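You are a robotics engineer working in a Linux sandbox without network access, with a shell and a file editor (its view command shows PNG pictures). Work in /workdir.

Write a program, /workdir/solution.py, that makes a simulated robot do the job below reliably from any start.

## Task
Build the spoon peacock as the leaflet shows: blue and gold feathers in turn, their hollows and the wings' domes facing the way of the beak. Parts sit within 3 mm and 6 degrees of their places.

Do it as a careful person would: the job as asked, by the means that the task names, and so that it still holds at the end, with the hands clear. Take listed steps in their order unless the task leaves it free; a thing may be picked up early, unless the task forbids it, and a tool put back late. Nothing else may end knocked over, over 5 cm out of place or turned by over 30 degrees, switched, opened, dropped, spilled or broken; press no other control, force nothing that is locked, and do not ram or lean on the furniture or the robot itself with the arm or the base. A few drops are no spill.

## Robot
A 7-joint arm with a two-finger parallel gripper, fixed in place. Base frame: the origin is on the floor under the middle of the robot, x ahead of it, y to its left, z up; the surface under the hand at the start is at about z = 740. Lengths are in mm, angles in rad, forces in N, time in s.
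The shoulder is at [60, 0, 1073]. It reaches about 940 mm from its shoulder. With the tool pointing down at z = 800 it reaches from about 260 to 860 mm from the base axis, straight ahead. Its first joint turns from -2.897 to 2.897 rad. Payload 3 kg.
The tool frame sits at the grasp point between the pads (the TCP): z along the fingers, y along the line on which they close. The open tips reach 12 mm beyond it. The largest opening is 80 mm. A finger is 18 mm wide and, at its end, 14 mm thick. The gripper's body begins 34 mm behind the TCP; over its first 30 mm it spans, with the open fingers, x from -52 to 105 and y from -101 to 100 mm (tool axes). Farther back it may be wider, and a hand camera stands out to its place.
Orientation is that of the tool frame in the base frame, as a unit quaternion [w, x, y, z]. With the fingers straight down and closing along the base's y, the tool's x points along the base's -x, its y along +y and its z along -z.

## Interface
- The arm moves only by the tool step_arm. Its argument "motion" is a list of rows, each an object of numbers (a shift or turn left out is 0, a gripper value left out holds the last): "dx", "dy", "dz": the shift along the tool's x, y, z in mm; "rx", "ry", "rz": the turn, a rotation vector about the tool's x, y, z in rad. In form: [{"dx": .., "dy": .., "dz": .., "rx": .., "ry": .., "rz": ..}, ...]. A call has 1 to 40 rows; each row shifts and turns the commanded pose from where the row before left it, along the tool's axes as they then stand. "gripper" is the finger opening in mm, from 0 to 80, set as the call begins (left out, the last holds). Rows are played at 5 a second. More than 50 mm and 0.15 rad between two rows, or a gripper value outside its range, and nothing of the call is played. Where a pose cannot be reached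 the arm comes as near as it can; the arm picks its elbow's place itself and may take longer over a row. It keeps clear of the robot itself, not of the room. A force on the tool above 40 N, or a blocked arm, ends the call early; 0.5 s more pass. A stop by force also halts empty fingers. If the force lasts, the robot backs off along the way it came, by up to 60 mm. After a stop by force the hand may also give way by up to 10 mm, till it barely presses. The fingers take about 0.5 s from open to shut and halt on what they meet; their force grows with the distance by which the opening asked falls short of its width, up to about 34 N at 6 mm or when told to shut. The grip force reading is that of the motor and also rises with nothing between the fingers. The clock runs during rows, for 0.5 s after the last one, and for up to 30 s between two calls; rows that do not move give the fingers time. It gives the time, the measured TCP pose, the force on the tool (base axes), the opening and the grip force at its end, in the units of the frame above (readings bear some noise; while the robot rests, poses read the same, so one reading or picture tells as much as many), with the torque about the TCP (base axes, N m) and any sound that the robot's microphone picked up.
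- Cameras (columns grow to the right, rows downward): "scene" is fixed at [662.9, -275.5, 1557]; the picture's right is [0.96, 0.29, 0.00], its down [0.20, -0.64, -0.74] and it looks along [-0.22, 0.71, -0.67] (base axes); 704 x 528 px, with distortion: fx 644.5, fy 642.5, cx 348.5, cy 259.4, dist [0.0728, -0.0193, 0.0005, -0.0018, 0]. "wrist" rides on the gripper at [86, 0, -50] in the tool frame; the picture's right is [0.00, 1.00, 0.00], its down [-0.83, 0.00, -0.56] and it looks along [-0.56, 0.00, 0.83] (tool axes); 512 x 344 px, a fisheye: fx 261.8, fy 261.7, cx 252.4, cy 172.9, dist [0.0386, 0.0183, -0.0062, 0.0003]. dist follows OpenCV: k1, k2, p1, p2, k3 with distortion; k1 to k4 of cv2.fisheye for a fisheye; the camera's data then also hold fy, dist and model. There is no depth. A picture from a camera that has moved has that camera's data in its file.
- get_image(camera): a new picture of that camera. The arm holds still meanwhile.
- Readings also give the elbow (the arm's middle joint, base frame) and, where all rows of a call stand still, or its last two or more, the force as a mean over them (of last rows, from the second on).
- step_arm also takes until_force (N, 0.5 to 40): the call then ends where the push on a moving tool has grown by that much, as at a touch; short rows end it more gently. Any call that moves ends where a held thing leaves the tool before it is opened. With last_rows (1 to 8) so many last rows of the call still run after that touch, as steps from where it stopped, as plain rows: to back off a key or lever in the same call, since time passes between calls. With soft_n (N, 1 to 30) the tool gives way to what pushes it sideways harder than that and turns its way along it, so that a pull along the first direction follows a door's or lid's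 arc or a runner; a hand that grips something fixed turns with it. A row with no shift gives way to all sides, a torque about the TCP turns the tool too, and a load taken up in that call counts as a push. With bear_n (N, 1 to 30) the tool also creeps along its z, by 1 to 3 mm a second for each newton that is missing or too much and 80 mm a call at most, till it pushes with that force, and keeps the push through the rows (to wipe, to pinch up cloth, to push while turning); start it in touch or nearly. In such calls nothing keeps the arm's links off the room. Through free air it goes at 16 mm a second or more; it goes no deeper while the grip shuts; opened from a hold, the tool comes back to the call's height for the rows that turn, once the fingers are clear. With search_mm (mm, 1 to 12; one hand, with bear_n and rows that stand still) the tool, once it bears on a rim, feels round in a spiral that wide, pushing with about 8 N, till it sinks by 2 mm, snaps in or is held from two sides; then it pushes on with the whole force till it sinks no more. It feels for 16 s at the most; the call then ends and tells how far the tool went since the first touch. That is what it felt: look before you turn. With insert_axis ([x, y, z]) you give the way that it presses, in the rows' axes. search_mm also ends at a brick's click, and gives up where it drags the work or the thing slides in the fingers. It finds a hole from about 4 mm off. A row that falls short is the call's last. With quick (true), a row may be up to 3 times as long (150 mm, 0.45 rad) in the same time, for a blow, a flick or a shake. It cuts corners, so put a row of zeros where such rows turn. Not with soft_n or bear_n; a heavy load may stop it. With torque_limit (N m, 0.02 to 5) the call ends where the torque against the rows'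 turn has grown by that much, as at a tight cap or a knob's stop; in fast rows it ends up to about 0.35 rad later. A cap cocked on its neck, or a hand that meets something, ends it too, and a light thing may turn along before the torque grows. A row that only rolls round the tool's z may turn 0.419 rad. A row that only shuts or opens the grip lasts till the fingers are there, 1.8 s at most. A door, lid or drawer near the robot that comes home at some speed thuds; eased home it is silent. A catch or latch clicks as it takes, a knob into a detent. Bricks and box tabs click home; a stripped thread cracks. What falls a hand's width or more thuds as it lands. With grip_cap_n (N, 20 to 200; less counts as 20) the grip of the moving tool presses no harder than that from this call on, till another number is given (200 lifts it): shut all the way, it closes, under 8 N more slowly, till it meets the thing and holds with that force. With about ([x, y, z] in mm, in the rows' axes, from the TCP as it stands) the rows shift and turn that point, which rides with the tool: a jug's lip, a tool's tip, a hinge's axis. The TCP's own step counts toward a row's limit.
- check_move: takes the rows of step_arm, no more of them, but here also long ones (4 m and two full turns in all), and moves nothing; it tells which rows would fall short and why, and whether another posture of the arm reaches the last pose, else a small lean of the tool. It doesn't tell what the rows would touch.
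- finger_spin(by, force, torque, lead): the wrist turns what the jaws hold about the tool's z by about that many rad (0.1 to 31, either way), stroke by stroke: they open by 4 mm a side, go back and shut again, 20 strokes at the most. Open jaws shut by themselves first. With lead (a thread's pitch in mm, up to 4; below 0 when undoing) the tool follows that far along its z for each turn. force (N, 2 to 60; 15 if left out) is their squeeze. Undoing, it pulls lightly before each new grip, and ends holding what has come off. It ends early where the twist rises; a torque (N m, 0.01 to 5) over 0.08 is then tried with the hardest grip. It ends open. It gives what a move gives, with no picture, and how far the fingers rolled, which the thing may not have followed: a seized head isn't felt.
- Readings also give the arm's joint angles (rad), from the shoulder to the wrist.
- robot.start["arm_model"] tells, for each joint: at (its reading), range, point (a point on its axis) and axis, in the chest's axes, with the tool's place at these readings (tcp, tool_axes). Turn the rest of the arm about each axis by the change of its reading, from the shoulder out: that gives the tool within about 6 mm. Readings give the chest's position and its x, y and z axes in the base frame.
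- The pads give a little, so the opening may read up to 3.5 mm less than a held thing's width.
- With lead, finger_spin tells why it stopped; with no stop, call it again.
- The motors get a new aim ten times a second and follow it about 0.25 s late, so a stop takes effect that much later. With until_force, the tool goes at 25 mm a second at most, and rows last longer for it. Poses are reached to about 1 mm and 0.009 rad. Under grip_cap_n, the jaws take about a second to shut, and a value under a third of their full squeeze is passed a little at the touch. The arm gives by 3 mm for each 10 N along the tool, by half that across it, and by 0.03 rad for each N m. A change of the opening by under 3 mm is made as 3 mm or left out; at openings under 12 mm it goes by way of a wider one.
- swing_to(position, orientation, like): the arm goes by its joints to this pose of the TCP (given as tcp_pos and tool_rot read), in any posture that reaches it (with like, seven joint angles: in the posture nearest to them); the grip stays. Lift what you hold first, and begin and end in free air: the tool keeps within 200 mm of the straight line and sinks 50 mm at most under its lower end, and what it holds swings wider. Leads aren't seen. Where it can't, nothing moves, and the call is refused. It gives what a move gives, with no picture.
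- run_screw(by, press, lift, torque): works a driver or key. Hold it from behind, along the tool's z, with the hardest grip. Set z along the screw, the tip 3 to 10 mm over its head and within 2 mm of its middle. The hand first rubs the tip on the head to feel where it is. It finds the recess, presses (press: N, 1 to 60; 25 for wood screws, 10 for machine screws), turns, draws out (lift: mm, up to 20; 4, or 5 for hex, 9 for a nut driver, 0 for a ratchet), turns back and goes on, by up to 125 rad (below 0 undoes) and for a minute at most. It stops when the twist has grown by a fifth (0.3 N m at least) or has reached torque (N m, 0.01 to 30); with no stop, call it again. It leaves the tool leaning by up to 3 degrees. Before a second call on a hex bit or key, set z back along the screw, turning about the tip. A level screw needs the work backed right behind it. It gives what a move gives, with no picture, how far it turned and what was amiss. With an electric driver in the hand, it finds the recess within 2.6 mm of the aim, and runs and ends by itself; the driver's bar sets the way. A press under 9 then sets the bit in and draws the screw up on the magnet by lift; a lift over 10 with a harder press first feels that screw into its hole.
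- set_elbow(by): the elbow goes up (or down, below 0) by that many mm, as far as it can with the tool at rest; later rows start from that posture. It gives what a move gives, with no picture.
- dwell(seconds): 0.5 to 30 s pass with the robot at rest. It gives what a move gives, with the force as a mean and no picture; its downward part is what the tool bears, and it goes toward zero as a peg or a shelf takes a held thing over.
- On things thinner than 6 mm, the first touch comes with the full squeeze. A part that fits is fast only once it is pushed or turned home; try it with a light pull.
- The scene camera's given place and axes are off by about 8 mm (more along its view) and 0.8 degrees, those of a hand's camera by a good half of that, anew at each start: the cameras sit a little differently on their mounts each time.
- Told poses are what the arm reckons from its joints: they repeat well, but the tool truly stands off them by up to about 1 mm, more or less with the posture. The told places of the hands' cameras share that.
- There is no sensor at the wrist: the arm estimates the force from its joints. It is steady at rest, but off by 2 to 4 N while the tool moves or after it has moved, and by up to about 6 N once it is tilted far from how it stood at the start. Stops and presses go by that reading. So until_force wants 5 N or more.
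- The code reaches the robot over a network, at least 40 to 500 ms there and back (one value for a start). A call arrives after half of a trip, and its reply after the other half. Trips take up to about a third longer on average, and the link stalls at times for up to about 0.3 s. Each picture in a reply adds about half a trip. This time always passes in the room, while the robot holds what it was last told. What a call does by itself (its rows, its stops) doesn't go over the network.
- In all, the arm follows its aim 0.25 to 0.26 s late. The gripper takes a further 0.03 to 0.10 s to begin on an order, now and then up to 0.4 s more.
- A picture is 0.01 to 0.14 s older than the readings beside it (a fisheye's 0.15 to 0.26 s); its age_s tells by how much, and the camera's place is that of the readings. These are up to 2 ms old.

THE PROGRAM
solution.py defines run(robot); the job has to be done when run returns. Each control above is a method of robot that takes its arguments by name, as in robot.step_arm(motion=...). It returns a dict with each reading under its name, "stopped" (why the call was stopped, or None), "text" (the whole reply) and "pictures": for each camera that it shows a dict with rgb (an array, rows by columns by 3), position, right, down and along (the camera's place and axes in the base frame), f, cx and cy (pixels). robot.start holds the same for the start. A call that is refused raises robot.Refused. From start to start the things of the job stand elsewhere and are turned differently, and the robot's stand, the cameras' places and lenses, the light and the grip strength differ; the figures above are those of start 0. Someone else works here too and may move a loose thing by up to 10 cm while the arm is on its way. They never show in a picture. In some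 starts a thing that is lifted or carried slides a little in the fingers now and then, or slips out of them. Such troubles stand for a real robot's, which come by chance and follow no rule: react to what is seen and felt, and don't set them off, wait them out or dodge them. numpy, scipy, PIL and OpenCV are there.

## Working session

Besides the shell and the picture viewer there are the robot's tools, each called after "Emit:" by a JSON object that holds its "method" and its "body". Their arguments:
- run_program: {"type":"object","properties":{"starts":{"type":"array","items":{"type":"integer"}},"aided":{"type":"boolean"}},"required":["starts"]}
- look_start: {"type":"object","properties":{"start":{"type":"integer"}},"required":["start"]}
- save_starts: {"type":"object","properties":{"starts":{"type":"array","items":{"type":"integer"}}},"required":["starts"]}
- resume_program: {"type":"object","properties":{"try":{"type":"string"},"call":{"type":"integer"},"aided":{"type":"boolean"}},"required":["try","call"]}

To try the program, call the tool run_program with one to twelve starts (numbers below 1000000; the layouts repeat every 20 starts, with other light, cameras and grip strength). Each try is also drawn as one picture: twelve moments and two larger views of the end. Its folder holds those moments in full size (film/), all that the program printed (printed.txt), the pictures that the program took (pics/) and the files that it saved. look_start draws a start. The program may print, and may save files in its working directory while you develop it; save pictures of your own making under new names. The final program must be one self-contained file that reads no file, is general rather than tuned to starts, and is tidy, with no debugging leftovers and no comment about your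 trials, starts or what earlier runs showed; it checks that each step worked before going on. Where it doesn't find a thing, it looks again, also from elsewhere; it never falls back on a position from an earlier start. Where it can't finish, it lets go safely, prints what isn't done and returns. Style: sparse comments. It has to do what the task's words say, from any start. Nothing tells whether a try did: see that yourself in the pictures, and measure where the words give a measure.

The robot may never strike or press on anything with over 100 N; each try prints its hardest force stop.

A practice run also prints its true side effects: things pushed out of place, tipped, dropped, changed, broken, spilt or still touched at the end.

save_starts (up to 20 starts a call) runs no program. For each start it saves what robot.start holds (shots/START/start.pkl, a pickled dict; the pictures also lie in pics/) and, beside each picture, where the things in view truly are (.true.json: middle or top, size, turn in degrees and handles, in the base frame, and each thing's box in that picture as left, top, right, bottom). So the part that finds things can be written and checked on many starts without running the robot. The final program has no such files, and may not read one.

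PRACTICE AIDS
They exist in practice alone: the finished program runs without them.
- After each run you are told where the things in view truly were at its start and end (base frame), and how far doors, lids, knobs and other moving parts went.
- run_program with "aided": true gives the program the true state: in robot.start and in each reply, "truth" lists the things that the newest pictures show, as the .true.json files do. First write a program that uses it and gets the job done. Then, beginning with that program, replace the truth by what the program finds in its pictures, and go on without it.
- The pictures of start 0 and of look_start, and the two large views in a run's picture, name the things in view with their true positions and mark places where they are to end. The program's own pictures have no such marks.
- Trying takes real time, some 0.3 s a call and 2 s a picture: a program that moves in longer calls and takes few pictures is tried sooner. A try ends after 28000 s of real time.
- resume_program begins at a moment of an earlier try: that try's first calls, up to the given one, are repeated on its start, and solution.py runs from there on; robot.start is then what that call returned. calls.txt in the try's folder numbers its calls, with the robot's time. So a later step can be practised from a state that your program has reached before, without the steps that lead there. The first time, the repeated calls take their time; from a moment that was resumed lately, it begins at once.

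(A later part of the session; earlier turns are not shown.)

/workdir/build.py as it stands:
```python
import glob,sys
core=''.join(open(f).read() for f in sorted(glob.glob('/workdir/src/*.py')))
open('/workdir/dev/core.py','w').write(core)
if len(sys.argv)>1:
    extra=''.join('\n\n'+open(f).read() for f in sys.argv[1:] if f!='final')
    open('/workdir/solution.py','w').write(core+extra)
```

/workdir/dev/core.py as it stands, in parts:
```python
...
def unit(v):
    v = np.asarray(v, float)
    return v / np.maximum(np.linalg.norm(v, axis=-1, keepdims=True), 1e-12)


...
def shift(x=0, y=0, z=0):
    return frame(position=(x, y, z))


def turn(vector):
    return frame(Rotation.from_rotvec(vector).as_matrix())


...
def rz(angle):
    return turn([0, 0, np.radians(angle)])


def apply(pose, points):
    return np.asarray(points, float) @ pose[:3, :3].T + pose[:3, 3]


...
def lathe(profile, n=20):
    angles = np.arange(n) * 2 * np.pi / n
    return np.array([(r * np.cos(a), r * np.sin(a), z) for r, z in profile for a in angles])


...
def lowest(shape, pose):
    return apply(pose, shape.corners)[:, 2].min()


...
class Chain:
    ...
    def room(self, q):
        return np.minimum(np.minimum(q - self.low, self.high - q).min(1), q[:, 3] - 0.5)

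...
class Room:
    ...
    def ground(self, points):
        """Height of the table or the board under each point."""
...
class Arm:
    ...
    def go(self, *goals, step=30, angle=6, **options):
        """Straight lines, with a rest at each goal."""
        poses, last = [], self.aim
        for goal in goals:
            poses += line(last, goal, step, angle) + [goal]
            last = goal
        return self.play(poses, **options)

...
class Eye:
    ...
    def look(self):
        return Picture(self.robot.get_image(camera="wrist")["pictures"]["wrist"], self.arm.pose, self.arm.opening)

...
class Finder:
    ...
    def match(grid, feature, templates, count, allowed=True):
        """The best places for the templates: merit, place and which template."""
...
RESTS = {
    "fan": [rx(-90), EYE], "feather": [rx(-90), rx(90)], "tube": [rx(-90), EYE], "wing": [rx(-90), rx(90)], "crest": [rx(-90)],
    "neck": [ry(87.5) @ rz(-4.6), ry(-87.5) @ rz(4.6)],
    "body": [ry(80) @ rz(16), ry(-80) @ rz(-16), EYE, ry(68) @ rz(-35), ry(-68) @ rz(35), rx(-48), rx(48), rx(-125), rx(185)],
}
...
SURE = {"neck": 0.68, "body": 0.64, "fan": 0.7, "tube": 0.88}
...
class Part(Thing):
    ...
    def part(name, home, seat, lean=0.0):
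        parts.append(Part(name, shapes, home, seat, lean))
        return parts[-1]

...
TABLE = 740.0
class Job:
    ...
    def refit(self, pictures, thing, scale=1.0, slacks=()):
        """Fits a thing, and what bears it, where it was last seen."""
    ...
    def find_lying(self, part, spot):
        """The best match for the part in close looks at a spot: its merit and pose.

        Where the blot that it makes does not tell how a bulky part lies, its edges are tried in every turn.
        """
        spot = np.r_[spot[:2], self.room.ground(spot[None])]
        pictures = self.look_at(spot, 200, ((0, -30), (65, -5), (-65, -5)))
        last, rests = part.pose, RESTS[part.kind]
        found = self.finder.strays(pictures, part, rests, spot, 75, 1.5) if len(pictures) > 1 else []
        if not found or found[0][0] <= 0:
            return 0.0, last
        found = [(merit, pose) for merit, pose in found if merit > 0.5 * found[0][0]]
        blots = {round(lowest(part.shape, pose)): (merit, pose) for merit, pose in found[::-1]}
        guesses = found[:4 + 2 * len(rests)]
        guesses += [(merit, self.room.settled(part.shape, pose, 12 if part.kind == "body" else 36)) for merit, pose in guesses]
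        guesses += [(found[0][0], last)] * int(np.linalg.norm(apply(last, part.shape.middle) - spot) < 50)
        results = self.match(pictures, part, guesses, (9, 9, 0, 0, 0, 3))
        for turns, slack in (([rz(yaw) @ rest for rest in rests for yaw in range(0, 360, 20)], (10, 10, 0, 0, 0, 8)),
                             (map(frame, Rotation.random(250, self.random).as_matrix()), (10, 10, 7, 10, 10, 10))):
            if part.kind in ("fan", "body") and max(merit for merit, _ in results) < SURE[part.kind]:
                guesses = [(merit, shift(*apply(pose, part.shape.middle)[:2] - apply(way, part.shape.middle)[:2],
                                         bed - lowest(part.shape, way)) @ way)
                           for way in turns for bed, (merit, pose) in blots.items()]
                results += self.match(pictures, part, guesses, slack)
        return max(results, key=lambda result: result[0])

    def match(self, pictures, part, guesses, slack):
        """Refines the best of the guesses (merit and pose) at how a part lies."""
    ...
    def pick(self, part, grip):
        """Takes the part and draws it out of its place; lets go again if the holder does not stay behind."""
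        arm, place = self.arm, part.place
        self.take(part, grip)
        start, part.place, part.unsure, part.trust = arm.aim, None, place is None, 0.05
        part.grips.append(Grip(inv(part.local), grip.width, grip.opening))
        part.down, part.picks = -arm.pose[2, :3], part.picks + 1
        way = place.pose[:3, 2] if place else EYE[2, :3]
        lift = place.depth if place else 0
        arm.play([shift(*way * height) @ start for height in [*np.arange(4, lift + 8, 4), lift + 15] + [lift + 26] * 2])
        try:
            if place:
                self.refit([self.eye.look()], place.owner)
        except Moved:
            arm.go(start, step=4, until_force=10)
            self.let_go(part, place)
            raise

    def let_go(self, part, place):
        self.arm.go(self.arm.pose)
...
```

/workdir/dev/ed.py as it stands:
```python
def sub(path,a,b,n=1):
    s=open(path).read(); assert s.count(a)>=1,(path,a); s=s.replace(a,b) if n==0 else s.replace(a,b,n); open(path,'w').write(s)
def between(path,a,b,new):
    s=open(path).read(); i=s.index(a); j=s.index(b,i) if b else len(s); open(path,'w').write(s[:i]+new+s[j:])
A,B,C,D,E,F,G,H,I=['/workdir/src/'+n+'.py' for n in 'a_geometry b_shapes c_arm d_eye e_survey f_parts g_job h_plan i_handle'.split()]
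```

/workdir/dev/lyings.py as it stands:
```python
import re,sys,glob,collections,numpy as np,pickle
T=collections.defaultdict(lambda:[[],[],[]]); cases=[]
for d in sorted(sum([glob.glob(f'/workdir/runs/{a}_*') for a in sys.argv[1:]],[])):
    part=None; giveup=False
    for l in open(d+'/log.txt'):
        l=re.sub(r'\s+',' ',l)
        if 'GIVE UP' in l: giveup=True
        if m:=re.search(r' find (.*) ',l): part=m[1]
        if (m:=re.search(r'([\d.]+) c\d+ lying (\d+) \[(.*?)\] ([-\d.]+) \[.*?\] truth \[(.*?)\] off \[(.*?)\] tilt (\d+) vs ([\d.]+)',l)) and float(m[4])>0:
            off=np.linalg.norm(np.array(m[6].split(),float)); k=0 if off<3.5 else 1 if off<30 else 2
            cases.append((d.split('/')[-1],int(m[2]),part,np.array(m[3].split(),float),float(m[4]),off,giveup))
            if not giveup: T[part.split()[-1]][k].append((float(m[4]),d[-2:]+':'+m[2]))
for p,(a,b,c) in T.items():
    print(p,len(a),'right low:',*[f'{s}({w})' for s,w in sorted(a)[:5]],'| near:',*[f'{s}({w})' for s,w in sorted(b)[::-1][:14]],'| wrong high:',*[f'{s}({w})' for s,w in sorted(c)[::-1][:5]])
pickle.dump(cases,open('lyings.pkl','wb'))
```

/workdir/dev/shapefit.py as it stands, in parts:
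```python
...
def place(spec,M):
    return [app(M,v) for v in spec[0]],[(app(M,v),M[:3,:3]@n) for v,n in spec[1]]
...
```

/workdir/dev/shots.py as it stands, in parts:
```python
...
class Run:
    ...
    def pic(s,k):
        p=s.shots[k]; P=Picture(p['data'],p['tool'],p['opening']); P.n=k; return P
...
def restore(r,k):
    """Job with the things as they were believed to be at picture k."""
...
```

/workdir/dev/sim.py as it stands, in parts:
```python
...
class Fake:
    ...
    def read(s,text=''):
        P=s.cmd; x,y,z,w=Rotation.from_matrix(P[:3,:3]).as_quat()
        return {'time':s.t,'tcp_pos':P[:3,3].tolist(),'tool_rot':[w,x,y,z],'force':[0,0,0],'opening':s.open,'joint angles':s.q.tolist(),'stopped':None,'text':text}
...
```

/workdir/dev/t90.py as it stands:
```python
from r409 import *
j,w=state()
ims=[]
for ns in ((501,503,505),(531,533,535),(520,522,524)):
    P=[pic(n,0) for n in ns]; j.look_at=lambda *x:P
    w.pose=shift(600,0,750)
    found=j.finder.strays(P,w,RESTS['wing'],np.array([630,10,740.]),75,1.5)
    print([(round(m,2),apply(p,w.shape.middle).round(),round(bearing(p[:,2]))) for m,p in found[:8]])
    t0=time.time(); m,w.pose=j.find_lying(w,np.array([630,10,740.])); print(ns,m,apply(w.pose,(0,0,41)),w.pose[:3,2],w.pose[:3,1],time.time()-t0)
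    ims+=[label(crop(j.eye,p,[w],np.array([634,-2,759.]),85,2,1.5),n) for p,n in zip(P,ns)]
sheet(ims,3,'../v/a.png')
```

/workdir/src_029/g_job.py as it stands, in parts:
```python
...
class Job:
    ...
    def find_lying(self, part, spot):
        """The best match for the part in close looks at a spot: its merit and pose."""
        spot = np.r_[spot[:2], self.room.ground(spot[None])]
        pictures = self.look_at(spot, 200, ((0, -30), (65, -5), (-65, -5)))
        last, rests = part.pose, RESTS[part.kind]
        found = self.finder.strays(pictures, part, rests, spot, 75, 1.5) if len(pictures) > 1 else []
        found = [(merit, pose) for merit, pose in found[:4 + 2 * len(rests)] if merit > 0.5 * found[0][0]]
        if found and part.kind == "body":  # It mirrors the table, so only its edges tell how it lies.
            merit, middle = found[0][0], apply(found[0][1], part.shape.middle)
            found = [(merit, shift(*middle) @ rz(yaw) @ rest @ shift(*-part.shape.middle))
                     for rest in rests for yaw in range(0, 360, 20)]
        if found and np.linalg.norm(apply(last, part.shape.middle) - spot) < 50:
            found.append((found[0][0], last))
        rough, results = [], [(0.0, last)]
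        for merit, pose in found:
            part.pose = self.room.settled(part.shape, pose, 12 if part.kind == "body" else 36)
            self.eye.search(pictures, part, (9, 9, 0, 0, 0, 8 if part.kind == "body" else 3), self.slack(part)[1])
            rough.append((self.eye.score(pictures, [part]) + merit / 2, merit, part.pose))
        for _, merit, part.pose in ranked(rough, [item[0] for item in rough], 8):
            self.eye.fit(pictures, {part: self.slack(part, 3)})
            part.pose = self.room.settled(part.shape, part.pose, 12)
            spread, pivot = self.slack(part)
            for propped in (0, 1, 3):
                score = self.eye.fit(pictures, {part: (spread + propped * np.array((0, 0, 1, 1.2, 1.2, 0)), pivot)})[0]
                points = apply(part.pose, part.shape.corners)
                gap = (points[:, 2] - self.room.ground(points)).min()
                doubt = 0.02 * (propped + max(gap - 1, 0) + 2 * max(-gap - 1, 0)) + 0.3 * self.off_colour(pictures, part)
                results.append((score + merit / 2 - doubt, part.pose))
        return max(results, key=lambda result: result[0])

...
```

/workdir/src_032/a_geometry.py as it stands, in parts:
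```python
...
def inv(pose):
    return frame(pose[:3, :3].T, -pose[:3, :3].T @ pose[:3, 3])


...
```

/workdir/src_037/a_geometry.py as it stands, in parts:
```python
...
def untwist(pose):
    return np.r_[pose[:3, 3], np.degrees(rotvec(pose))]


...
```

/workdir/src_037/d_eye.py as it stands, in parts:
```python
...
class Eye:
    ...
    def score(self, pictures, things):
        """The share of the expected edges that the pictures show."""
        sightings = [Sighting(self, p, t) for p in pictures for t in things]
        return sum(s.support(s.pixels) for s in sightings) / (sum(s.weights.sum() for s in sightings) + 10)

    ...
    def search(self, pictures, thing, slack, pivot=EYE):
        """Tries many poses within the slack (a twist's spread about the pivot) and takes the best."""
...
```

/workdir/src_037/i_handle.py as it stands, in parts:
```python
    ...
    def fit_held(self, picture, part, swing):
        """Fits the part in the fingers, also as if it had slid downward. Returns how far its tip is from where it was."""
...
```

```bash
cd /workdir/dev && grep -A32 "take wing" ../runs/036_start330/log.txt | head -40 | cut -c1-230; cat > t92.py <<'E'
"""In-hand pitch of rim-gripped wings in recorded runs."""
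from shots import *
import re,sys
for d in sorted(glob.glob('/workdir/runs/03[0-246]_*'))[int(sys.argv[1])::2]:
    n=d.split('/')[-1]; r=Run(n); ks=[k for k,s in enumerate(r.shots) if any(t[2] and t[0]=='wing' for t in s['things']) and s['opening']>30]
    firsts=[k for k in ks if k-1 not in ks]
    L=open(d+'/log.txt').read().split('\n')
    for k0 in firsts:
        out=[]
        for k in (k0,k0+1):
            if k not in ks: continue
            j=restore(r,k); w=j.arm.held; j.arm.width=35; w.trust=0.05; w.down=-r.shots[k0]['tool'][2,:3]; s=w.local; p=r.pic(k)
            for swing in (0.6,2.0):
                w.local=s; j.fit_held(p,w,swing); e=untwist(inv(s)@w.local); out.append(f"{e[0]:4.1f} {e[1]:4.1f} {e[2]:4.1f} r{e[3]:4.1f} s{j.eye.score([p],[w]):.2f}")
        c0=r.shots[k0]['calls']; c1=r.shots[min(k0+8,len(r.shots)-1)]['calls']
        tr=[l.split('TROUBLE')[1][8:40] for l in L if 'TROUBLE' in l and c0<=int(re.search(r' c(\d+)',l)[1])<=c1]
        print(n[1:3]+n[9:],k0,' | '.join(out),*tr[:1],flush=True)
E
python t92.py 0 > a.txt 2>&1 & python t92.py 1 > b.txt 2>&1; wait; cat a.txt b.txt
```

```text
 719.4 c370 take wing 
 723.5 c372    fit [121] block 0.83 [ 0.2  0.4 -0.1  0.   0.   0.2] wing 0.51 [-0.  -0.1 -0.   0.2  0.6  0.8]
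 726.2 c374    fit [121, 122] block 0.83 [-0.   0.1  0.   0.   0.  -0. ] wing 0.56 [-0.1  0.  -0.1  0.3  0.9  1. ]
 731.1 c376    creep [-0.4  0.1  0.4] [-0.2  0.1  0.5]
 732.8 c377    open 7.8 err [-0.2  0.   0.5  0.   0.1 -0. ] q [ 1.1  0.2 -0.6  2.8  0.4  0.3 -2.2] F [-2.2  2.2  0.5]
 735.2 c379    fit [123] block 0.81 [ 0.1 -0.2 -0.2 -0.   0.  -0. ]
 735.2 c379 insert wing  
 746.6 c382    fit [124] rack 0.87 [-0.1 -0.3 -0.  -0.   0.  -0.1]
 746.6 c382     fit_held 0.21
 749.1 c384    fit [124, 125] rack 0.86 [-0.1  0.2  0.1  0.   0.   0. ]
 757.6 c390    creep [-0.4  0.4  0.4] [-0.7  0.2 -0.6] [-0.6  0.2 -0.4] [ 0.4 -0.5  0.4] [ 0.5  0.2 -0.1] [0.7 0.3 0. ]
 760.1 c392    fit [126] rack 0.87 [ 0.1 -0.  -0.1  0.   0.  -0. ]
 760.1 c392      at [-0.1  0.3 10.2  0.  -0.2  0. ] F [-0.8  0.3 -1.1]
 762.2 c394    fit [127] rack 0.87 [-0.2  0.3  0.1  0.   0.  -0. ]
 762.2 c394      at [-0.1  0.2  6.6  0.  -0.2  0. ] F [-0.5  0.4 -1.1]
 767.5 c397    [-0. -0. -0.  0. -0.  0.] q [ 1.5  0.8 -0.2  1.4  0.2  1.  -1. ] F [-1.4  1.9 -0.8]
 767.5 c397 study wing
 776.9 c402     study 0.43
 776.9 c402    [ 0.   0.  -0.4  2.9  0.2  0.2] truth [-298.3   85.3   45.6] off [-0.3 -0.3  0.4] tilt 3 vs 2.8
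 776.9 c402 plan wing 
 776.9 c402    grip 0 to body [16.3 12.1 50.5  0.  45.   0. ]
 776.9 c402 take wing 
 782.9 c405    fit [130] rack 0.86 [-0.  -0.5  0.  -0.   0.  -0.1] wing 0.63 [ 0.  -0.2  0.2 -1.1 -0.2  0.4]
 785.8 c407    fit [130, 131] rack 0.86 [-0.1 -0.1  0.1 -0.   0.  -0. ] wing 0.62 [-0.1 -0.2  0.3 -1.  -0.2  0.2]
 790.8 c409    creep [-0.1  0.1 -0.1] [-0.   0.3  0.5]
 792.5 c410    open 34.5 err [-0.1  0.   0.5 -0.  -0.2 -0. ] q [ 1.8  0.9 -0.5  1.8 -0.3  0.2  1.2] F [-0.6  0.7 -1. ]
 795.0 c412    fit [132] rack 0.88 [ 0.2  0.2  0.  -0.  -0.  -0.1]
 795.0 c412 insert wing  
 802.3 c414    fit [133] plinth 0.67 [ 0.1 -0.4 -0.  -0.   0.  -0.1] body 0.58 [ 0.2  0.2  0.2  0.6 -0.1  0.2]
 802.3 c414     fit_held 0.57
 805.0 c416    fit [133, 134] plinth 0.68 [-0.1  0.   0.  -0.   0.   0. ] body 0.58 [ 0.3  0.3  0.3  0.7 -0.1 -0. ]
 813.6 c422    creep [-0.  -0.4  0.6] [-0.1 -0.3  0.4] [-0.  -0.3  0.5] [-0.  -0.3  0.5] [-0.5  0.3 -0.3] [-0.5  0.3 -0.3]
 815.8 c424    fit [135] plinth 0.67 [ 0.2 -0.   0.1 -0.  -0.   0.1] body 0.56 [-0.2 -0.   0.2  0.3  0.   0.2]
 815.8 c424      at [-0.1  0.5 11.3  0.2  0.   0.2] F [-1.9 -0.3 -0.2]
 818.6 c426    fit [136] plinth 0.69 [ 0.1 -0.3  0.2  0.  -0.  -0.1] body 0.59 [-0.3 -0.3  0.1 -0.3  0.1 -0.1]
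 818.6 c426      at [ 0.4  0.3  0.4  0.4 -0.   0.7] F [-3.7 -1.   2.4]
 824.1 c429    [ 0. -0.  0. -0. -0.  0.] q [ 2.2 -0.9 -1.7  2.8  0.  -0.1 -0.3] F [0.2 0.2 0.1]
 824.1 c429 study wing
 831.3 c433     study 0.56
 831.3 c433    [ 0.1 -0.3  1.3  3.2  3.9  0.9] truth [ 47.9  -9.3 140.7] off [ 0.4 -0.1 -0.3] tilt 50 vs 49.1
30100 123  1.0 -0.2  0.3 r-0.2 s0.69 |  1.0 -0.3  0.3 r-0.3 s0.70 |  1.0 -0.2  0.3 r-0.3 s0.66 |  1.0 -0.3  0.3 r-0.4 s0.66
30100 132  0.3  0.2  0.4 r 0.1 s0.74 |  0.3  0.2  0.4 r 0.2 s0.74 |  0.3 -0.3  0.4 r-0.1 s0.68 |  0.3 -0.3  0.4 r-0.2 s0.67
30102 128 -0.4  0.3  0.5 r 0.2 s0.67 | -0.4  0.4  0.4 r 0.4 s0.66 | -0.4 -0.1  0.4 r 0.0 s0.62 | -0.4 -0.1  0.4 r 0.0 s0.62
30102 137 -0.5 -1.0  0.4 r-0.6 s0.66 | -0.5 -1.4  0.6 r-1.1 s0.66 | -0.5 -0.0  0.3 r 0.0 s0.62 | -0.5 -0.7  0.4 r-0.6 s0.60
30104 131  0.7 -0.4  0.5 r-0.4 s0.74 |  0.7 -0.5  0.5 r-0.5 s0.74 |  0.8  0.0  0.2 r-0.1 s0.60 |  0.8 -0.0  0.2 r-0.1 s0.60
30104 140  0.5 -0.3  0.4 r-0.2 s0.74 |  0.5 -0.4  0.4 r-0.3 s0.74 |  0.5 -0.1  0.4 r 0.0 s0.62 |  0.5 -0.1  0.4 r 0.0 s0.62
30108 134 -0.3 -0.7  0.3 r-0.5 s0.75 | -0.2 -1.0  0.4 r-0.9 s0.75 | -0.2 -0.6  0.3 r-0.3 s0.69 | -0.2 -0.8  0.3 r-0.5 s0.69
30108 143  0.7 -0.2  0.4 r-0.2 s0.70 |  0.7 -0.3  0.5 r-0.3 s0.71 |  0.6 -0.4  0.4 r-0.2 s0.63 |  0.6 -0.5  0.5 r-0.4 s0.66
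30110 123  0.9 -0.5  0.2 r-0.4 s0.73 |  0.9 -0.7  0.3 r-0.6 s0.72 |  0.9 -0.2  0.0 r-0.3 s0.68 |  0.9 -0.4  0.1 r-0.5 s0.69
30110 146  0.8  0.7 -0.1 r 0.4 s0.66 |  0.7  0.5  0.2 r 0.7 s0.67 |  0.7  0.2  0.1 r 0.2 s0.61 |  0.7  0.3  0.1 r 0.3 s0.60
31112 134 -0.4  0.1  0.7 r 0.1 s0.75 | -0.4  0.1  0.7 r 0.1 s0.74 | -0.4 -0.3  0.7 r-0.1 s0.68 | -0.4 -0.4  0.7 r-0.2 s0.68
31112 143  0.1 -0.2  0.4 r-0.1 s0.73 |  0.1 -0.2  0.4 r-0.1 s0.73 |  0.1  0.3  0.0 r 0.2 s0.60 |  0.1  0.4 -0.0 r 0.4 s0.59
31114 154 -0.3 -0.5  0.3 r-0.4 s0.69 | -0.3 -0.7  0.4 r-0.7 s0.69 | -0.3  0.3 -0.0 r 0.1 s0.54 | -0.3  0.4 -0.0 r 0.1 s0.55
31114 163  0.3  1.8  0.7 r 1.6 s0.71 |  0.3  2.6  0.5 r 2.6 s0.73 |  0.3  0.1  0.6 r 0.2 s0.52 |  0.3  3.8  0.2 r 3.8 s0.56  the wing did not go in ['advanc
31114 180  0.0 -0.2  0.2 r 0.1 s0.54 |  0.0 -0.2  0.2 r 0.1 s0.55 | -0.1 -0.3  0.2 r-0.2 s0.53 | -0.1 -0.3  0.3 r-0.2 s0.54
31114 193  0.6 -0.0 -0.5 r 0.3 s0.61 |  0.6  0.1 -0.6 r 0.4 s0.62 |  0.6 -0.9 -0.6 r-0.7 s0.58 |  0.8  2.7 -1.7 r 2.1 s0.60  the wing did not go in ['advanc
31114 227 -0.6  0.7 -0.2 r 0.7 s0.52 | -0.6  0.7 -0.2 r 0.8 s0.53 | -0.6  0.4 -0.2 r 0.4 s0.51 | -0.6  0.5 -0.2 r 0.5 s0.53
31114 240 -0.4 -0.1  0.1 r 0.2 s0.65 | -0.4  0.0  0.1 r 0.3 s0.66 | -0.3  2.3 -1.2 r 1.4 s0.61 | -0.5  1.3 -0.4 r 1.2 s0.55
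31116 133  0.5 -0.8  0.7 r-0.5 s0.76 |  0.4 -1.0  0.8 r-0.9 s0.75 |  0.5  0.2 -0.3 r 0.2 s0.62 |  0.5  0.8 -0.4 r 1.0 s0.63  the wing did not go in ['advanc
31118 138 -0.3  0.3 -0.2 r 0.3 s0.57 | -0.4  0.5 -0.2 r 0.5 s0.56 | -0.3 -0.0 -0.2 r-0.1 s0.65 | -0.3 -0.0 -0.2 r-0.1 s0.65
31118 147 -0.1  0.1  0.5 r-0.1 s0.70 | -0.1  0.1  0.5 r-0.2 s0.70 | -0.2  0.8  0.4 r 0.4 s0.63 | -0.3  1.7  0.2 r 1.4 s0.63
31120 129 -0.1 -0.7  0.4 r-0.6 s0.71 | -0.1 -1.2  0.5 r-1.1 s0.73 |  0.0 -0.1  0.0 r-0.1 s0.62 |  0.0 -0.2  0.1 r-0.2 s0.60
31120 138  0.4 -0.2  0.7 r-0.2 s0.74 |  0.4 -0.3  0.7 r-0.4 s0.74 |  0.4 -0.1  0.6 r-0.1 s0.64 |  0.4  1.2  0.4 r 1.2 s0.61
31122 168  0.2 -0.5  0.5 r-0.1 s0.71 |  0.2 -0.6  0.5 r-0.2 s0.70 |  0.4  0.0  0.3 r 0.1 s0.61 |  0.4  0.1  0.3 r 0.2 s0.61
31122 177 -0.1 -0.5  0.4 r-0.2 s0.70 | -0.1 -0.7  0.5 r-0.4 s0.70 |  0.0 -0.4  0.3 r-0.0 s0.58 |  0.0 -0.4  0.3 r-0.0 s0.58
32200 126  0.4 -0.5  0.4 r-0.3 s0.72 |  0.4 -0.6  0.4 r-0.6 s0.71 |  0.6  0.2  0.3 r 0.1 s0.57 |  0.6  0.3  0.2 r 0.2 s0.56
32200 135  0.0 -0.2  0.4 r-0.2 s0.72 |  0.0 -0.2  0.4 r-0.3 s0.72 | -0.0 -0.0  0.2 r 0.2 s0.67 | -0.0  0.0  0.2 r 0.3 s0.66
32202 123  0.3 -0.7  0.3 r-0.4 s0.74 |  0.3 -1.0  0.4 r-0.7 s0.73 |  0.1  0.0 -0.1 r-0.1 s0.63 |  0.1 -0.1 -0.0 r-0.2 s0.62
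32202 132  0.6 -1.1  0.3 r-0.7 s0.68 |  0.6 -1.7  0.5 r-1.5 s0.68 |  0.6 -0.3  0.2 r-0.3 s0.68 |  0.6 -1.5  0.3 r-1.5 s0.68
32204 126 -0.7 -0.2  0.4 r-0.2 s0.74 | -0.7 -0.2  0.4 r-0.3 s0.74 | -0.7 -0.2  0.4 r-0.2 s0.64 | -0.7 -0.3  0.4 r-0.2 s0.65
32204 135 -0.0  0.1  0.6 r-0.0 s0.78 | -0.0  0.1  0.6 r-0.0 s0.78 | -0.1 -0.5  0.6 r-0.4 s0.61 | -0.1 -0.7  0.6 r-0.7 s0.62
32206 151  1.0 -0.2  0.2 r-0.3 s0.67 |  1.0 -0.3  0.2 r-0.4 s0.67 |  0.9 -0.3  0.0 r-0.2 s0.61 |  0.9 -0.4  0.1 r-0.3 s0.61
32206 160  0.7  0.2  0.1 r 0.0 s0.62 |  0.7  0.2  0.1 r 0.0 s0.62 |  0.8 -0.0  0.4 r 0.3 s0.59 |  0.8  0.1  0.4 r 0.5 s0.59
32208 154 -0.9 -0.5  0.5 r-0.5 s0.71 | -0.9 -0.9  0.6 r-0.9 s0.71 | -0.9 -0.5  0.5 r-0.1 s0.59 | -1.0 -0.5  0.5 r-0.1 s0.60
32208 163  0.2 -0.3  0.0 r-0.2 s0.68 |  0.2 -0.4  0.1 r-0.4 s0.67 | -0.0 -0.0 -0.1 r-0.1 s0.57 |  0.0 -0.2 -0.1 r-0.3 s0.58
32210 126  0.4 -1.2  0.5 r-0.7 s0.68 |  0.3 -2.0  0.7 r-1.6 s0.68 |  0.3 -0.3  0.1 r-0.0 s0.66 |  0.3 -0.3  0.1 r-0.1 s0.66
32210 150  0.4 -0.1  0.4 r 0.2 s0.63 |  0.5  0.1  0.4 r 0.4 s0.62 |  0.5  0.0  0.1 r-0.1 s0.58 |  0.5 -0.1  0.1 r-0.2 s0.58
34212 151 -0.2  0.4  0.5 r 0.2 s0.68 | -0.2  2.5  0.3 r 2.4 s0.70 |  0.0  0.9  0.4 r 0.6 s0.60 |  0.0  2.2  0.3 r 2.0 s0.60
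34212 160  0.3 -0.3  0.4 r-0.1 s0.71 |  0.3 -0.5  0.4 r-0.3 s0.72 |  0.3  0.3  0.0 r 0.3 s0.64 |  0.3  0.5 -0.1 r 0.5 s0.64
34217 162 -0.5  0.3  0.4 r 0.3 s0.74 | -0.5  0.4  0.4 r 0.5 s0.73 | -0.6  0.0  0.3 r 0.1 s0.65 | -0.6  0.0  0.3 r 0.1 s0.65
34217 171  0.4 -0.7  0.4 r-0.5 s0.68 |  0.4 -0.9  0.5 r-0.8 s0.70 |  0.3 -0.2  0.2 r-0.1 s0.57 |  0.3 -0.2  0.2 r-0.2 s0.58
34304 149 -0.8 -0.2  0.9 r-0.2 s0.77 | -0.8 -0.2  0.9 r-0.3 s0.76 | -0.7 -0.6  0.9 r-0.4 s0.63 | -0.8  1.0  0.8 r 1.1 s0.64
34304 158  0.4 -0.4  0.5 r-0.4 s0.76 |  0.4 -0.5  0.6 r-0.6 s0.76 |  0.3 -0.7  0.5 r-0.6 s0.67 |  0.3 -1.0  0.5 r-1.1 s0.67
34306 145 -0.5 -0.2 -0.0 r-0.3 s0.69 | -0.5 -0.3  0.0 r-0.5 s0.68 | -0.5 -0.2 -0.0 r-0.3 s0.66 | -0.5 -0.4  0.0 r-0.5 s0.66
34306 154  0.7 -0.3  0.2 r-0.2 s0.65 |  0.7 -0.4  0.2 r-0.4 s0.63 |  0.7 -0.3  0.2 r-0.1 s0.63 |  0.7 -0.4  0.2 r-0.3 s0.64
34308 148  0.4  0.1  0.7 r-0.8 s0.72 |  0.4 -0.1  0.7 r-1.1 s0.71 |  0.4  0.4  0.4 r 0.2 s0.63 |  0.4  0.7  0.4 r 0.5 s0.62
34308 157  0.5 -0.5  0.1 r-0.7 s0.67 |  0.6 -1.0  0.3 r-1.4 s0.69 |  0.5 -0.5 -0.1 r-0.3 s0.60 |  0.6 -0.8 -0.1 r-0.6 s0.59
34310 123  0.7 -0.6  0.2 r-0.7 s0.70 |  0.7 -1.4  0.4 r-1.4 s0.70 |  0.8 -0.2 -0.1 r-0.1 s0.59 |  0.8 -0.3 -0.1 r-0.2 s0.59
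34310 146 -0.2  0.2  0.2 r 0.3 s0.63 | -0.2  0.3  0.1 r 0.4 s0.63 | -0.0  0.2 -0.3 r 0.1 s0.61 | -0.0  0.3 -0.3 r 0.2 s0.60
36214 123  0.3 -0.6  0.4 r-0.6 s0.70 |  0.3 -0.9  0.5 r-1.0 s0.73 |  0.3 -0.5  0.1 r-0.5 s0.64 |  0.2 -0.9  0.2 r-1.0 s0.65
36214 132  0.9 -0.6  0.6 r-0.6 s0.66 |  0.9 -1.2  0.7 r-1.2 s0.69 |  0.9 -0.5  0.3 r-0.2 s0.66 |  0.9 -0.7  0.3 r-0.4 s0.65
36304 149  0.3 -0.5  0.8 r 0.4 s0.64 |  0.3 -0.1  0.9 r 0.7 s0.63 |  0.3 -0.6  0.9 r 0.4 s0.67 |  0.3 -0.4  0.9 r 0.7 s0.66  the wing did not go in ['advanc
36304 174 -0.4 -0.5  0.4 r-0.5 s0.70 | -0.4 -0.8  0.5 r-0.9 s0.72 |  0.2 -0.7 -1.1 r-0.7 s0.68 |  0.2 -0.9 -1.1 r-0.8 s0.69  the wing seems to have slid in 
36304 198 -0.4  0.2 -0.1 r 0.2 s0.66 | -0.4  0.3 -0.1 r 0.3 s0.67 | -0.3  0.1  0.1 r 0.0 s0.56 | -0.3  0.1  0.1 r 0.1 s0.56
36317 148 -0.0  0.1 -0.2 r 0.3 s0.62 | -0.0  0.2 -0.2 r 0.4 s0.62 | -0.1 -0.3 -0.2 r-0.1 s0.61 | -0.1 -0.3 -0.2 r-0.2 s0.61
36317 166  0.7  0.4 -0.2 r 0.5 s0.61 |  0.7  0.5 -0.2 r 0.7 s0.62 |  0.7  0.1 -0.2 r 0.0 s0.59 |  0.7  0.1 -0.2 r 0.1 s0.59
36326 135  0.2 -0.1 -0.2 r-0.1 s0.66 |  0.2 -0.1 -0.2 r-0.1 s0.66 |  0.3 -0.0 -0.1 r-0.3 s0.63 |  0.3 -0.1 -0.1 r-0.4 s0.63
36326 153  0.5  0.1 -0.3 r-0.1 s0.66 |  0.5  0.1 -0.3 r-0.1 s0.66 |  0.5 -0.1 -0.2 r-0.2 s0.61 |  0.5 -0.1 -0.2 r-0.3 s0.61
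36330 132 -0.3 -0.2  0.5 r-0.0 s0.69 | -0.3 -0.2  0.5 r-0.0 s0.69 | -0.3 -0.2  0.4 r 0.1 s0.67 | -0.3 -0.0  0.4 r 0.3 s0.67
36330 141 -0.8 -0.2 -0.1 r-0.2 s0.64 | -0.8 -0.2 -0.1 r-0.2 s0.65 | -0.5  0.2  0.3 r 0.2 s0.52 | -0.5  0.2  0.3 r 0.3 s0.51
36338 123  0.8 -0.1  0.3 r-0.2 s0.78 |  0.8 -0.2  0.3 r-0.3 s0.79 |  0.9 -0.5  0.3 r-0.4 s0.60 |  0.9 -0.7  0.3 r-0.7 s0.59
36338 132  0.2  0.2 -0.1 r 0.2 s0.65 |  0.2  0.2 -0.1 r 0.2 s0.65 |  0.1  0.1 -0.0 r 0.1 s0.62 |  0.1  0.1 -0.0 r 0.2 s0.62
30101 123 -0.9 -0.2  0.4 r-0.3 s0.71 | -0.9 -0.4  0.5 r-0.4 s0.72 | -0.9  0.1  0.3 r 0.1 s0.65 | -0.9  0.2  0.3 r 0.3 s0.65
30101 132  0.0 -0.3  0.1 r-0.3 s0.67 |  0.0 -0.5  0.1 r-0.6 s0.68 |  0.1 -0.2 -0.0 r-0.2 s0.54 |  0.1 -0.3 -0.0 r-0.3 s0.55
30103 128 -0.4 -0.6  0.5 r-0.4 s0.69 | -0.4 -0.8  0.6 r-0.7 s0.70 | -0.4 -0.3  0.3 r-0.1 s0.69 | -0.4 -0.4  0.3 r-0.1 s0.70
30103 137  0.8 -0.7  0.6 r-0.3 s0.76 |  0.8 -0.7  0.6 r-0.5 s0.76 |  0.8 -0.6  0.4 r-0.3 s0.62 |  0.8 -0.9  0.5 r-0.6 s0.62
30105 129 -0.7 -0.2  0.2 r-0.4 s0.73 | -0.7 -0.4  0.2 r-0.7 s0.73 | -0.8  0.0  0.0 r-0.0 s0.68 | -0.8  0.0  0.0 r-0.0 s0.68
30105 138  0.6  0.0  0.4 r-0.0 s0.65 |  0.6  0.0  0.4 r-0.1 s0.65 |  0.7 -0.6  0.8 r 0.1 s0.61 |  0.7 -0.5  0.8 r 0.1 s0.61
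30107 123 -0.3 -0.5  0.3 r-0.6 s0.69 | -0.3 -1.0  0.4 r-1.2 s0.69 | -0.1 -0.5  0.1 r-0.4 s0.58 | -0.1 -0.7  0.1 r-0.7 s0.56
30107 132 -0.4 -0.4  0.3 r-0.3 s0.70 | -0.4 -0.5  0.4 r-0.4 s0.71 | -0.3  0.5  0.0 r 0.5 s0.55 | -0.2  1.3 -0.1 r 1.4 s0.54
30109 121  0.5 -0.5  0.3 r-0.4 s0.72 |  0.6 -0.7  0.3 r-0.8 s0.73 |  0.5 -0.3  0.2 r-0.2 s0.71 |  0.5 -0.6  0.3 r-0.5 s0.68
30109 130  0.1 -0.3  0.4 r-0.2 s0.74 |  0.1 -0.4  0.4 r-0.3 s0.74 | -0.0 -0.1  0.3 r-0.1 s0.56 |  0.0 -0.4  0.3 r-0.3 s0.56
30111 123  0.6 -0.4  0.2 r-0.4 s0.71 |  0.6 -0.8  0.3 r-0.8 s0.71 |  0.6 -0.3  0.1 r-0.2 s0.63 |  0.6 -0.4  0.1 r-0.3 s0.63
30111 132 -0.2 -0.7  0.4 r-0.5 s0.73 | -0.2 -0.9  0.4 r-0.8 s0.72 | -0.3  0.0  0.1 r 0.1 s0.56 | -0.3  0.2  0.1 r 0.2 s0.56
31113 136 -0.5 -0.0  0.2 r-0.1 s0.74 | -0.5 -0.1  0.2 r-0.2 s0.74 | -0.5  0.1  0.1 r-0.0 s0.63 | -0.5  0.1  0.1 r-0.0 s0.63
31113 145  0.3 -0.2  0.4 r-0.1 s0.71 |  0.3 -0.3  0.4 r-0.2 s0.71 |  0.4  0.1  0.0 r 0.2 s0.66 |  0.4  0.2  0.0 r 0.3 s0.67
31115 128  0.6 -0.4  0.2 r-0.5 s0.73 |  0.6 -0.7  0.3 r-0.9 s0.72 |  0.5 -0.4  0.1 r-0.2 s0.57 |  0.5 -0.5  0.1 r-0.3 s0.58
31115 137  0.6 -0.4  0.3 r-0.4 s0.68 |  0.6 -0.6  0.4 r-0.7 s0.71 |  0.8 -0.1 -0.0 r-0.2 s0.60 |  0.8 -0.2 -0.0 r-0.4 s0.61
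31117 172  0.1 -0.2  0.3 r 0.1 s0.69 |  0.1 -0.1  0.3 r 0.1 s0.69 |  0.1 -0.2  0.2 r-0.2 s0.67 |  0.1 -0.3  0.3 r-0.3 s0.67
31117 181  0.3 -0.5  0.3 r-0.2 s0.74 |  0.3 -0.6  0.3 r-0.4 s0.73 |  0.1  0.1  0.2 r 0.1 s0.63 |  0.1  0.4  0.2 r 0.3 s0.62
31119 185  0.1 -0.5  0.5 r-0.3 s0.74 |  0.1 -0.6  0.5 r-0.4 s0.74 |  0.1 -0.2 -0.2 r-0.0 s0.57 |  0.1 -0.4 -0.1 r-0.1 s0.62
31119 194  0.2 -0.3  0.5 r-0.2 s0.71 |  0.2 -0.4  0.5 r-0.3 s0.71 |  0.1 -0.0  0.3 r 0.1 s0.67 |  0.1  0.1  0.3 r 0.2 s0.69
31123 151  0.2 -0.2  0.4 r-0.2 s0.71 |  0.2 -0.2  0.4 r-0.3 s0.70 |  0.3  0.3  0.1 r 0.2 s0.67 |  0.3  0.4  0.1 r 0.3 s0.67
31123 160 -0.7 -0.1  0.4 r-0.2 s0.73 | -0.7 -0.2  0.4 r-0.2 s0.74 | -0.6  0.2  0.3 r 0.3 s0.63 | -0.6  0.4  0.3 r 0.5 s0.62
32201 155 -0.8 -0.3  0.4 r-0.2 s0.74 | -0.8 -0.3  0.5 r-0.3 s0.75 | -0.8 -0.2  0.4 r 0.1 s0.69 | -0.8 -0.1  0.4 r 0.2 s0.69
32201 164 -0.3 -0.2  0.3 r-0.2 s0.70 | -0.3 -0.2  0.3 r-0.3 s0.71 | -0.4  0.2  0.1 r 0.2 s0.62 | -0.4  0.4  0.1 r 0.3 s0.62
32203 238  0.7 -0.5  0.5 r-0.3 s0.69 |  0.7 -0.7  0.6 r-0.7 s0.68 |  0.7 -0.0  0.2 r 0.1 s0.64 |  0.7  0.1  0.2 r 0.1 s0.65
32203 247 -0.1 -0.4  0.4 r-0.2 s0.72 | -0.1 -0.5  0.5 r-0.3 s0.72 | -0.3  0.1  0.2 r 0.2 s0.58 | -0.4  0.4  0.1 r 0.5 s0.58
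32205 177  0.4 -0.5  0.4 r-0.5 s0.70 |  0.4 -1.2  0.6 r-1.3 s0.72 |  0.5 -0.4  0.2 r-0.3 s0.57 |  0.5 -0.5  0.3 r-0.5 s0.58
32205 186  0.2 -0.2  0.3 r-0.3 s0.73 |  0.2 -0.3  0.3 r-0.4 s0.73 |  0.3 -0.3  0.1 r-0.1 s0.61 |  0.3 -0.5  0.1 r-0.3 s0.61
32207 142  0.7 -0.1  0.1 r-0.3 s0.69 |  0.7 -0.2  0.2 r-0.4 s0.69 |  0.6 -0.1  0.1 r-0.1 s0.57 |  0.6 -0.1  0.1 r-0.1 s0.58
32207 151  0.5 -0.6 -0.1 r-0.5 s0.71 |  0.5 -1.1  0.1 r-1.0 s0.73 |  0.5 -0.2 -0.3 r-0.2 s0.62 |  0.5 -0.3 -0.3 r-0.2 s0.62
32209 126  0.2 -0.2  0.4 r-0.4 s0.70 |  0.2 -0.4  0.5 r-0.7 s0.71 |  0.2  0.1  0.3 r-0.2 s0.64 |  0.2  0.0  0.3 r-0.3 s0.63
32209 135  0.8 -0.3  0.3 r-0.4 s0.76 |  0.8 -0.4  0.3 r-0.6 s0.75 |  0.7  0.5 -0.1 r 0.3 s0.53 |  0.8  0.7 -0.1 r 0.6 s0.51
32211 123  0.7 -0.8  0.3 r-0.5 s0.74 |  0.7 -1.0  0.4 r-0.8 s0.73 |  0.7 -0.1  0.0 r-0.1 s0.60 |  0.7 -0.1  0.1 r-0.2 s0.59
32211 132  0.4 -0.9  0.5 r-0.6 s0.68 |  0.4 -1.1  0.6 r-0.9 s0.68  the wing slipped out of the fin
34214 142  0.8 -0.3  0.5 r-0.3 s0.73 |  0.8 -0.4  0.5 r-0.5 s0.74 |  0.8 -0.2  0.3 r-0.2 s0.66 |  0.8 -0.3  0.3 r-0.3 s0.67
34214 151 -0.1 -0.5  0.6 r-0.5 s0.71 | -0.1 -0.8  0.7 r-0.8 s0.72 | -0.1  0.1  0.2 r 0.2 s0.63 | -0.1  0.2  0.2 r 0.3 s0.64
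34305 162  0.5 -0.6  0.4 r-0.5 s0.73 |  0.5 -0.8  0.5 r-0.8 s0.73 |  0.5  0.2  0.3 r 0.2 s0.62 |  0.3  2.0  0.1 r 2.2 s0.65
34305 171  0.4 -0.7  0.3 r-0.5 s0.67 |  0.4 -1.0  0.4 r-0.9 s0.66 |  0.4 -0.6  0.4 r-0.2 s0.57 |  0.4 -0.7  0.4 r-0.3 s0.57  the wing did not go in ['advanc
34307 127  0.0 -0.1  0.6 r-0.1 s0.71 |  0.0 -0.1  0.6 r-0.1 s0.72 | -0.1 -0.2  0.4 r 0.1 s0.62 | -0.0 -0.1  0.4 r 0.3 s0.61
34307 136 -0.3 -0.2  0.4 r-0.1 s0.69 | -0.3 -0.3  0.5 r-0.2 s0.68 | -0.2  0.4  0.1 r 0.3 s0.59 | -0.2  2.4 -0.1 r 2.3 s0.61
34309 123  0.1 -0.1  0.3 r-0.3 s0.73 |  0.1 -0.2  0.4 r-0.5 s0.73 |  0.2  0.2  0.3 r-0.1 s0.61 |  0.2 -0.0  0.3 r-0.3 s0.61
34309 132  0.4 -0.4  0.2 r-0.3 s0.74 |  0.4 -0.5  0.2 r-0.5 s0.74 |  0.4 -0.3  0.0 r-0.3 s0.61 |  0.4 -0.5  0.1 r-0.5 s0.62
34311 123  0.0 -0.7  0.3 r-0.6 s0.69 |  0.0 -1.1  0.4 r-1.0 s0.69 |  0.1 -0.3  0.1 r-0.2 s0.67 |  0.1 -0.4  0.2 r-0.3 s0.66
34311 132 -0.2 -0.4  0.2 r-0.3 s0.67 | -0.2 -0.5  0.3 r-0.5 s0.66 | -0.1  0.1 -0.2 r 0.0 s0.60 | -0.1  0.2 -0.2 r 0.1 s0.60
36218 137 -0.5 -0.2  0.1 r-0.2 s0.73 | -0.5 -0.3  0.1 r-0.2 s0.72 | -0.5 -0.6  0.0 r-0.5 s0.58 | -0.5 -0.8  0.1 r-0.8 s0.60
36218 146  0.7 -0.1 -0.0 r 0.0 s0.61 |  0.7 -0.1 -0.0 r 0.0 s0.61 |  0.7 -0.6 -1.0 r-0.3 s0.60 |  0.7 -0.6 -1.0 r-0.3 s0.60
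36313 123  0.3 -0.3  0.4 r-0.3 s0.74 |  0.3 -0.4  0.5 r-0.4 s0.74 |  0.5  0.1  0.4 r 0.1 s0.61 |  0.5  0.2  0.4 r 0.1 s0.61
36313 132  0.2 -0.2 -0.2 r-0.1 s0.59 |  0.2 -0.3 -0.2 r-0.1 s0.60 |  0.6 -0.3  0.0 r-0.2 s0.44 |  0.1 -0.4  0.1 r-0.1 s0.43
36322 136  0.6 -0.5  0.4 r-0.4 s0.71 |  0.6 -0.8  0.5 r-0.7 s0.71 |  0.5 -0.1 -0.1 r 0.0 s0.56 |  0.6  1.4 -0.2 r 1.3 s0.58
36322 145  0.9 -0.2  0.5 r-0.1 s0.71 |  0.9 -0.2  0.5 r-0.2 s0.71 |  0.9 -0.7  0.6 r-0.6 s0.55 |  0.9 -0.9  0.6 r-0.8 s0.55
36328 132 -0.1  0.1 -0.3 r 0.3 s0.64 | -0.1  0.2 -0.3 r 0.5 s0.63 | -0.0 -0.0 -0.3 r-0.0 s0.66 | -0.0 -0.0 -0.3 r-0.0 s0.66
36328 150  0.3  0.1 -0.4 r 0.4 s0.67 |  0.3  0.3 -0.4 r 0.7 s0.67 |  0.3 -0.2 -0.5 r-0.1 s0.59 |  0.5  4.5 -1.0 r 4.5 s0.63
36333 133 -0.5 -0.3  0.5 r-0.3 s0.72 | -0.5 -0.4  0.5 r-0.5 s0.72 | -0.4 -1.0 -0.6 r-1.1 s0.68 | -0.4 -1.3 -0.6 r-1.5 s0.68
36333 143  0.3 -1.1 -0.3 r-1.0 s0.71 |  0.3 -1.2 -0.2 r-1.1 s0.71 | -0.1 -1.0 -0.1 r-0.9 s0.47 | -0.1 -1.1 -0.1 r-1.0 s0.46
36350 123  0.2 -0.6  0.0 r-0.3 s0.70 |  0.2 -0.8  0.1 r-0.5 s0.70 |  0.1 -0.4 -0.2 r-0.2 s0.63 |  0.1 -0.4 -0.2 r-0.3 s0.64
36350 132 -0.0 -0.9 -0.7 r-0.3 s0.63 | -0.0 -0.5 -0.1 r-0.4 s0.59 | -0.1 -0.2  0.1 r-0.0 s0.52 | -0.1 -0.2  0.1 r-0.0 s0.52
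```

```bash
cd /workdir && cp dev/core.py dev/core037.py && PYTHONPATH=dev python - <<'E'
from ed import *
sub(G,'''        """The best match for the part in close looks at a spot: its merit and pose.

        Where the blot that it makes does not tell how a bulky part lies, its edges are tried in every turn.
        """
''','''        """The best match for the part in close looks at a spot: its merit and pose."""
''')
sub(G,'''        blots = {round(lowest(part.shape, pose)): (merit, pose) for merit, pose in found[::-1]}
        guesses = found[:4 + 2 * len(rests)]
''','''        guesses = found[:4 + 2 * len(rests)]
''')
sub(G,'''        for turns, slack in (([rz(yaw) @ rest for rest in rests for yaw in range(0, 360, 20)], (10, 10, 0, 0, 0, 8)),
                             (map(frame, Rotation.random(250, self.random).as_matrix()), (10, 10, 7, 10, 10, 10))):
            if part.kind in ("fan", "body") and max(merit for merit, _ in results) < SURE[part.kind]:
                guesses = [(merit, shift(*apply(pose, part.shape.middle)[:2] - apply(way, part.shape.middle)[:2],
                                         bed - lowest(part.shape, way)) @ way)
                           for way in turns for bed, (merit, pose) in blots.items()]
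                results += self.match(pictures, part, guesses, slack)
        return max(results, key=lambda result: result[0])
''','''        for guesses, slack in self.every_turn(part, found):
            if max(merit for merit, _ in results) < SURE.get(part.kind, 0.8):
                results += self.match(pictures, part, guesses, slack)
        return max(results, key=lambda result: result[0])

    def every_turn(self, part, found):
        """Rounds of guesses, each with its slack, for where a blot does not tell how the part lies.

        A bulky part can lie in many ways. A slender one can lean on a board.
        """
        def at(spot, bed, way):
            return shift(*(spot - apply(way, shape.middle))[:2], bed - lowest(shape, way)) @ way

        shape = part.shape
        blots = {round(lowest(shape, pose)): (merit, apply(pose, shape.middle)) for merit, pose in found[::-1]}
        flat = [rz(yaw) @ rest for rest in RESTS[part.kind] for yaw in range(0, 360, 20)]
        if part.kind in ("fan", "body"):
            anyhow = map(frame, Rotation.random(250, self.random).as_matrix())
            for ways, slack in ((flat, (10, 10, 0, 0, 0, 8)), (anyhow, (10, 10, 7, 10, 10, 10))):
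                yield [(merit, at(spot, bed, way)) for way in ways for bed, (merit, spot) in blots.items()], slack
            return
        ring = lathe([(np.ptp(shape.corners[:, 2]) / 2 + 12, 0)], 36)
        for merit, spot in sorted(blots.values(), key=lambda blot: -blot[0]):
            board = self.room.ground(spot + ring) > TABLE
            if 0 < board.mean() < 0.7:
                tilts = [turn(angle * unit(np.cross(board @ ring, (0, 0, 1)))) for angle in np.radians((15, 32, 50))]
                yield [(merit, at(spot, TABLE, tilt @ way)) for tilt in tilts for way in flat], (10, 10, 4, 7, 7, 8)
''')
sub(I,'''        try:
            if place:
                self.refit([self.eye.look()], place.owner)
        except Moved:
            arm.go(start, step=4, until_force=10)
            self.let_go(part, place)
            raise
''','''        if not place:
            return
        picture, local = self.eye.look(), part.local
        try:
            self.refit([picture], place.owner)
        except Moved:
            arm.go(start, step=4, until_force=10)
            self.let_go(part, place)
            raise
        part.unsure = arm.width > 20 and self.fit_held(picture, part, 2) > 2.2  # A bowl can swing about its rim.
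        part.local = part.local if part.unsure else local
''')
E
python build.py && cd dev && python t90.py && python lyings.py 028 029 030 031 032 034 036 | cut -c1-400; grep -n "TABLE\b" ../src/*.py | head -3; grep -n "Room(" ../src/*.py
```

```text
[(np.float64(0.51), array([631.,   5., 743.]), -24), (np.float64(0.51), array([631.,   5., 746.]), -24), (np.float64(0.31), array([592.,  91., 771.]), 84), (np.float64(0.31), array([593.,  91., 774.]), 84), (np.float64(0.23), array([682.,  57., 771.]), 96), (np.float64(0.23), array([683.,  57., 774.]), 96), (np.float64(0.23), array([667.,  14., 743.]), -150), (np.float64(0.23), array([667.,  14., 746.]), -150)]
(501, 503, 505) 0.8949550212883034 [634.79  -1.38 755.71] [-0.39  0.85  0.36] [ 0.01  0.39 -0.92] 12.607805728912354
[(np.float64(0.46), array([627.,  16., 774.]), 180), (np.float64(0.46), array([627.,  16., 771.]), 180), (np.float64(0.43), array([641.,   5., 743.]), -156), (np.float64(0.43), array([641.,   5., 746.]), -156), (np.float64(0.33), array([696.,  43., 743.]), -102), (np.float64(0.33), array([696.,  43., 746.]), -102), (np.float64(0.26), array([619.,  87., 771.]), 144), (np.float64(0.26), array([619.,  87., 774.]), 144)]
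(531, 533, 535) 0.807281225197459 [634.14  -1.68 755.72] [-0.4   0.85  0.36] [-0.04 -0.4   0.91] 10.409311056137085
[(np.float64(0.51), array([634.,   1., 743.]), 114), (np.float64(0.51), array([634.,   1., 746.]), 114), (np.float64(0.39), array([635.,  11., 771.]), -60), (np.float64(0.39), array([635.,  11., 774.]), -60), (np.float64(0.33), array([592.,  91., 771.]), 84), (np.float64(0.33), array([593.,  91., 774.]), 84), (np.float64(0.29), array([698.,  49., 743.]), -102), (np.float64(0.29), array([697.,  49., 746.]), -102)]
(520, 522, 524) 0.8110461005722939 [634.08  -1.48 756.57] [-0.39  0.85  0.36] [-0.14 -0.44  0.89] 4.783289432525635
neck 150 right low: 0.66(46:275) 0.67(46:341) 0.68(17:15) 0.68(46:225) 0.68(46:356) | near: 0.77(57:555) 0.66(57:629) 0.64(57:552) 0.6(57:632) | wrong high: 0.62(08:207) 0.62(08:204) 0.6(57:504) 0.6(57:480) 0.6(08:217)
fan 125 right low: 0.52(65:88) 0.78(61:28) 0.79(61:59) 0.81(71:34) 0.82(67:36) | near: 0.61(69:75) 0.61(66:51) 0.61(66:42) 0.6(66:64) 0.6(66:48) 0.59(69:78) 0.58(66:74) 0.58(66:39) 0.55(70:55) 0.53(65:85) 0.51(68:52) 0.5(70:58) 0.48(60:28) 0.44(69:222) | wrong high: 0.66(60:65) 0.61(69:155) 0.61(60:84) 0.59(69:178) 0.59(69:158)
feather 79 right low: 0.84(46:242) 0.85(46:272) 0.92(46:359) 0.98(46:353) 0.99(55:96) | near: 1.08(54:142) 1.06(54:197) 1.05(46:123) 1.04(55:99) 1.03(47:76) 1.0(55:88) 0.96(55:115) 0.91(46:222) 0.9(46:281) 0.85(46:257) 0.81(46:230) 0.79(57:216) 0.73(55:110) 0.6(46:338) | wrong high: 0.54(49:59) 0.51(46:302) 0.5(57:219) 0.49(46:316) 0.48(55:104)
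tube 47 right low: 0.94(69:309) 0.97(69:405) 0.98(57:345) 0.98(69:258) 0.99(14:129) | near: 0.43(69:283) | wrong high: 0.7(42:145) 0.67(69:334) 0.63(69:337) 0.55(57:342) 0.52(69:374)
wing 54 right low: 0.81(57:431) 0.82(16:253) 0.84(16:256) 0.85(16:250) 0.86(16:247) | near: 0.64(16:204) 0.62(16:201) 0.55(57:608) 0.53(04:136) | wrong high: 0.67(16:216) 0.58(18:306) 0.56(18:406) 0.56(18:334) 0.55(18:322)
crest 15 right low: 0.97(62:311) 0.99(62:306) 1.02(49:320) 1.04(49:317) 1.05(66:304) | near: 0.86(49:306) | wrong high:
body 11 right low: 0.68(66:139) 0.7(60:157) 0.72(62:155) 0.72(67:203) 0.72(67:206) | near: 0.5(68:103) 0.47(68:106) | wrong high: 0.69(68:135) 0.48(68:118) 0.46(68:121) 0.46(66:136) 0.45(68:112)
../src/g_job.py:5:TABLE = 740.0
../src/g_job.py:11:        self.room = Room(TABLE)
../src/g_job.py:21:        ahead = camera["position"] + camera["along"] * (TABLE - camera["position"][2]) / camera["along"][2]
../src/g_job.py:11:        self.room = Room(TABLE)
```

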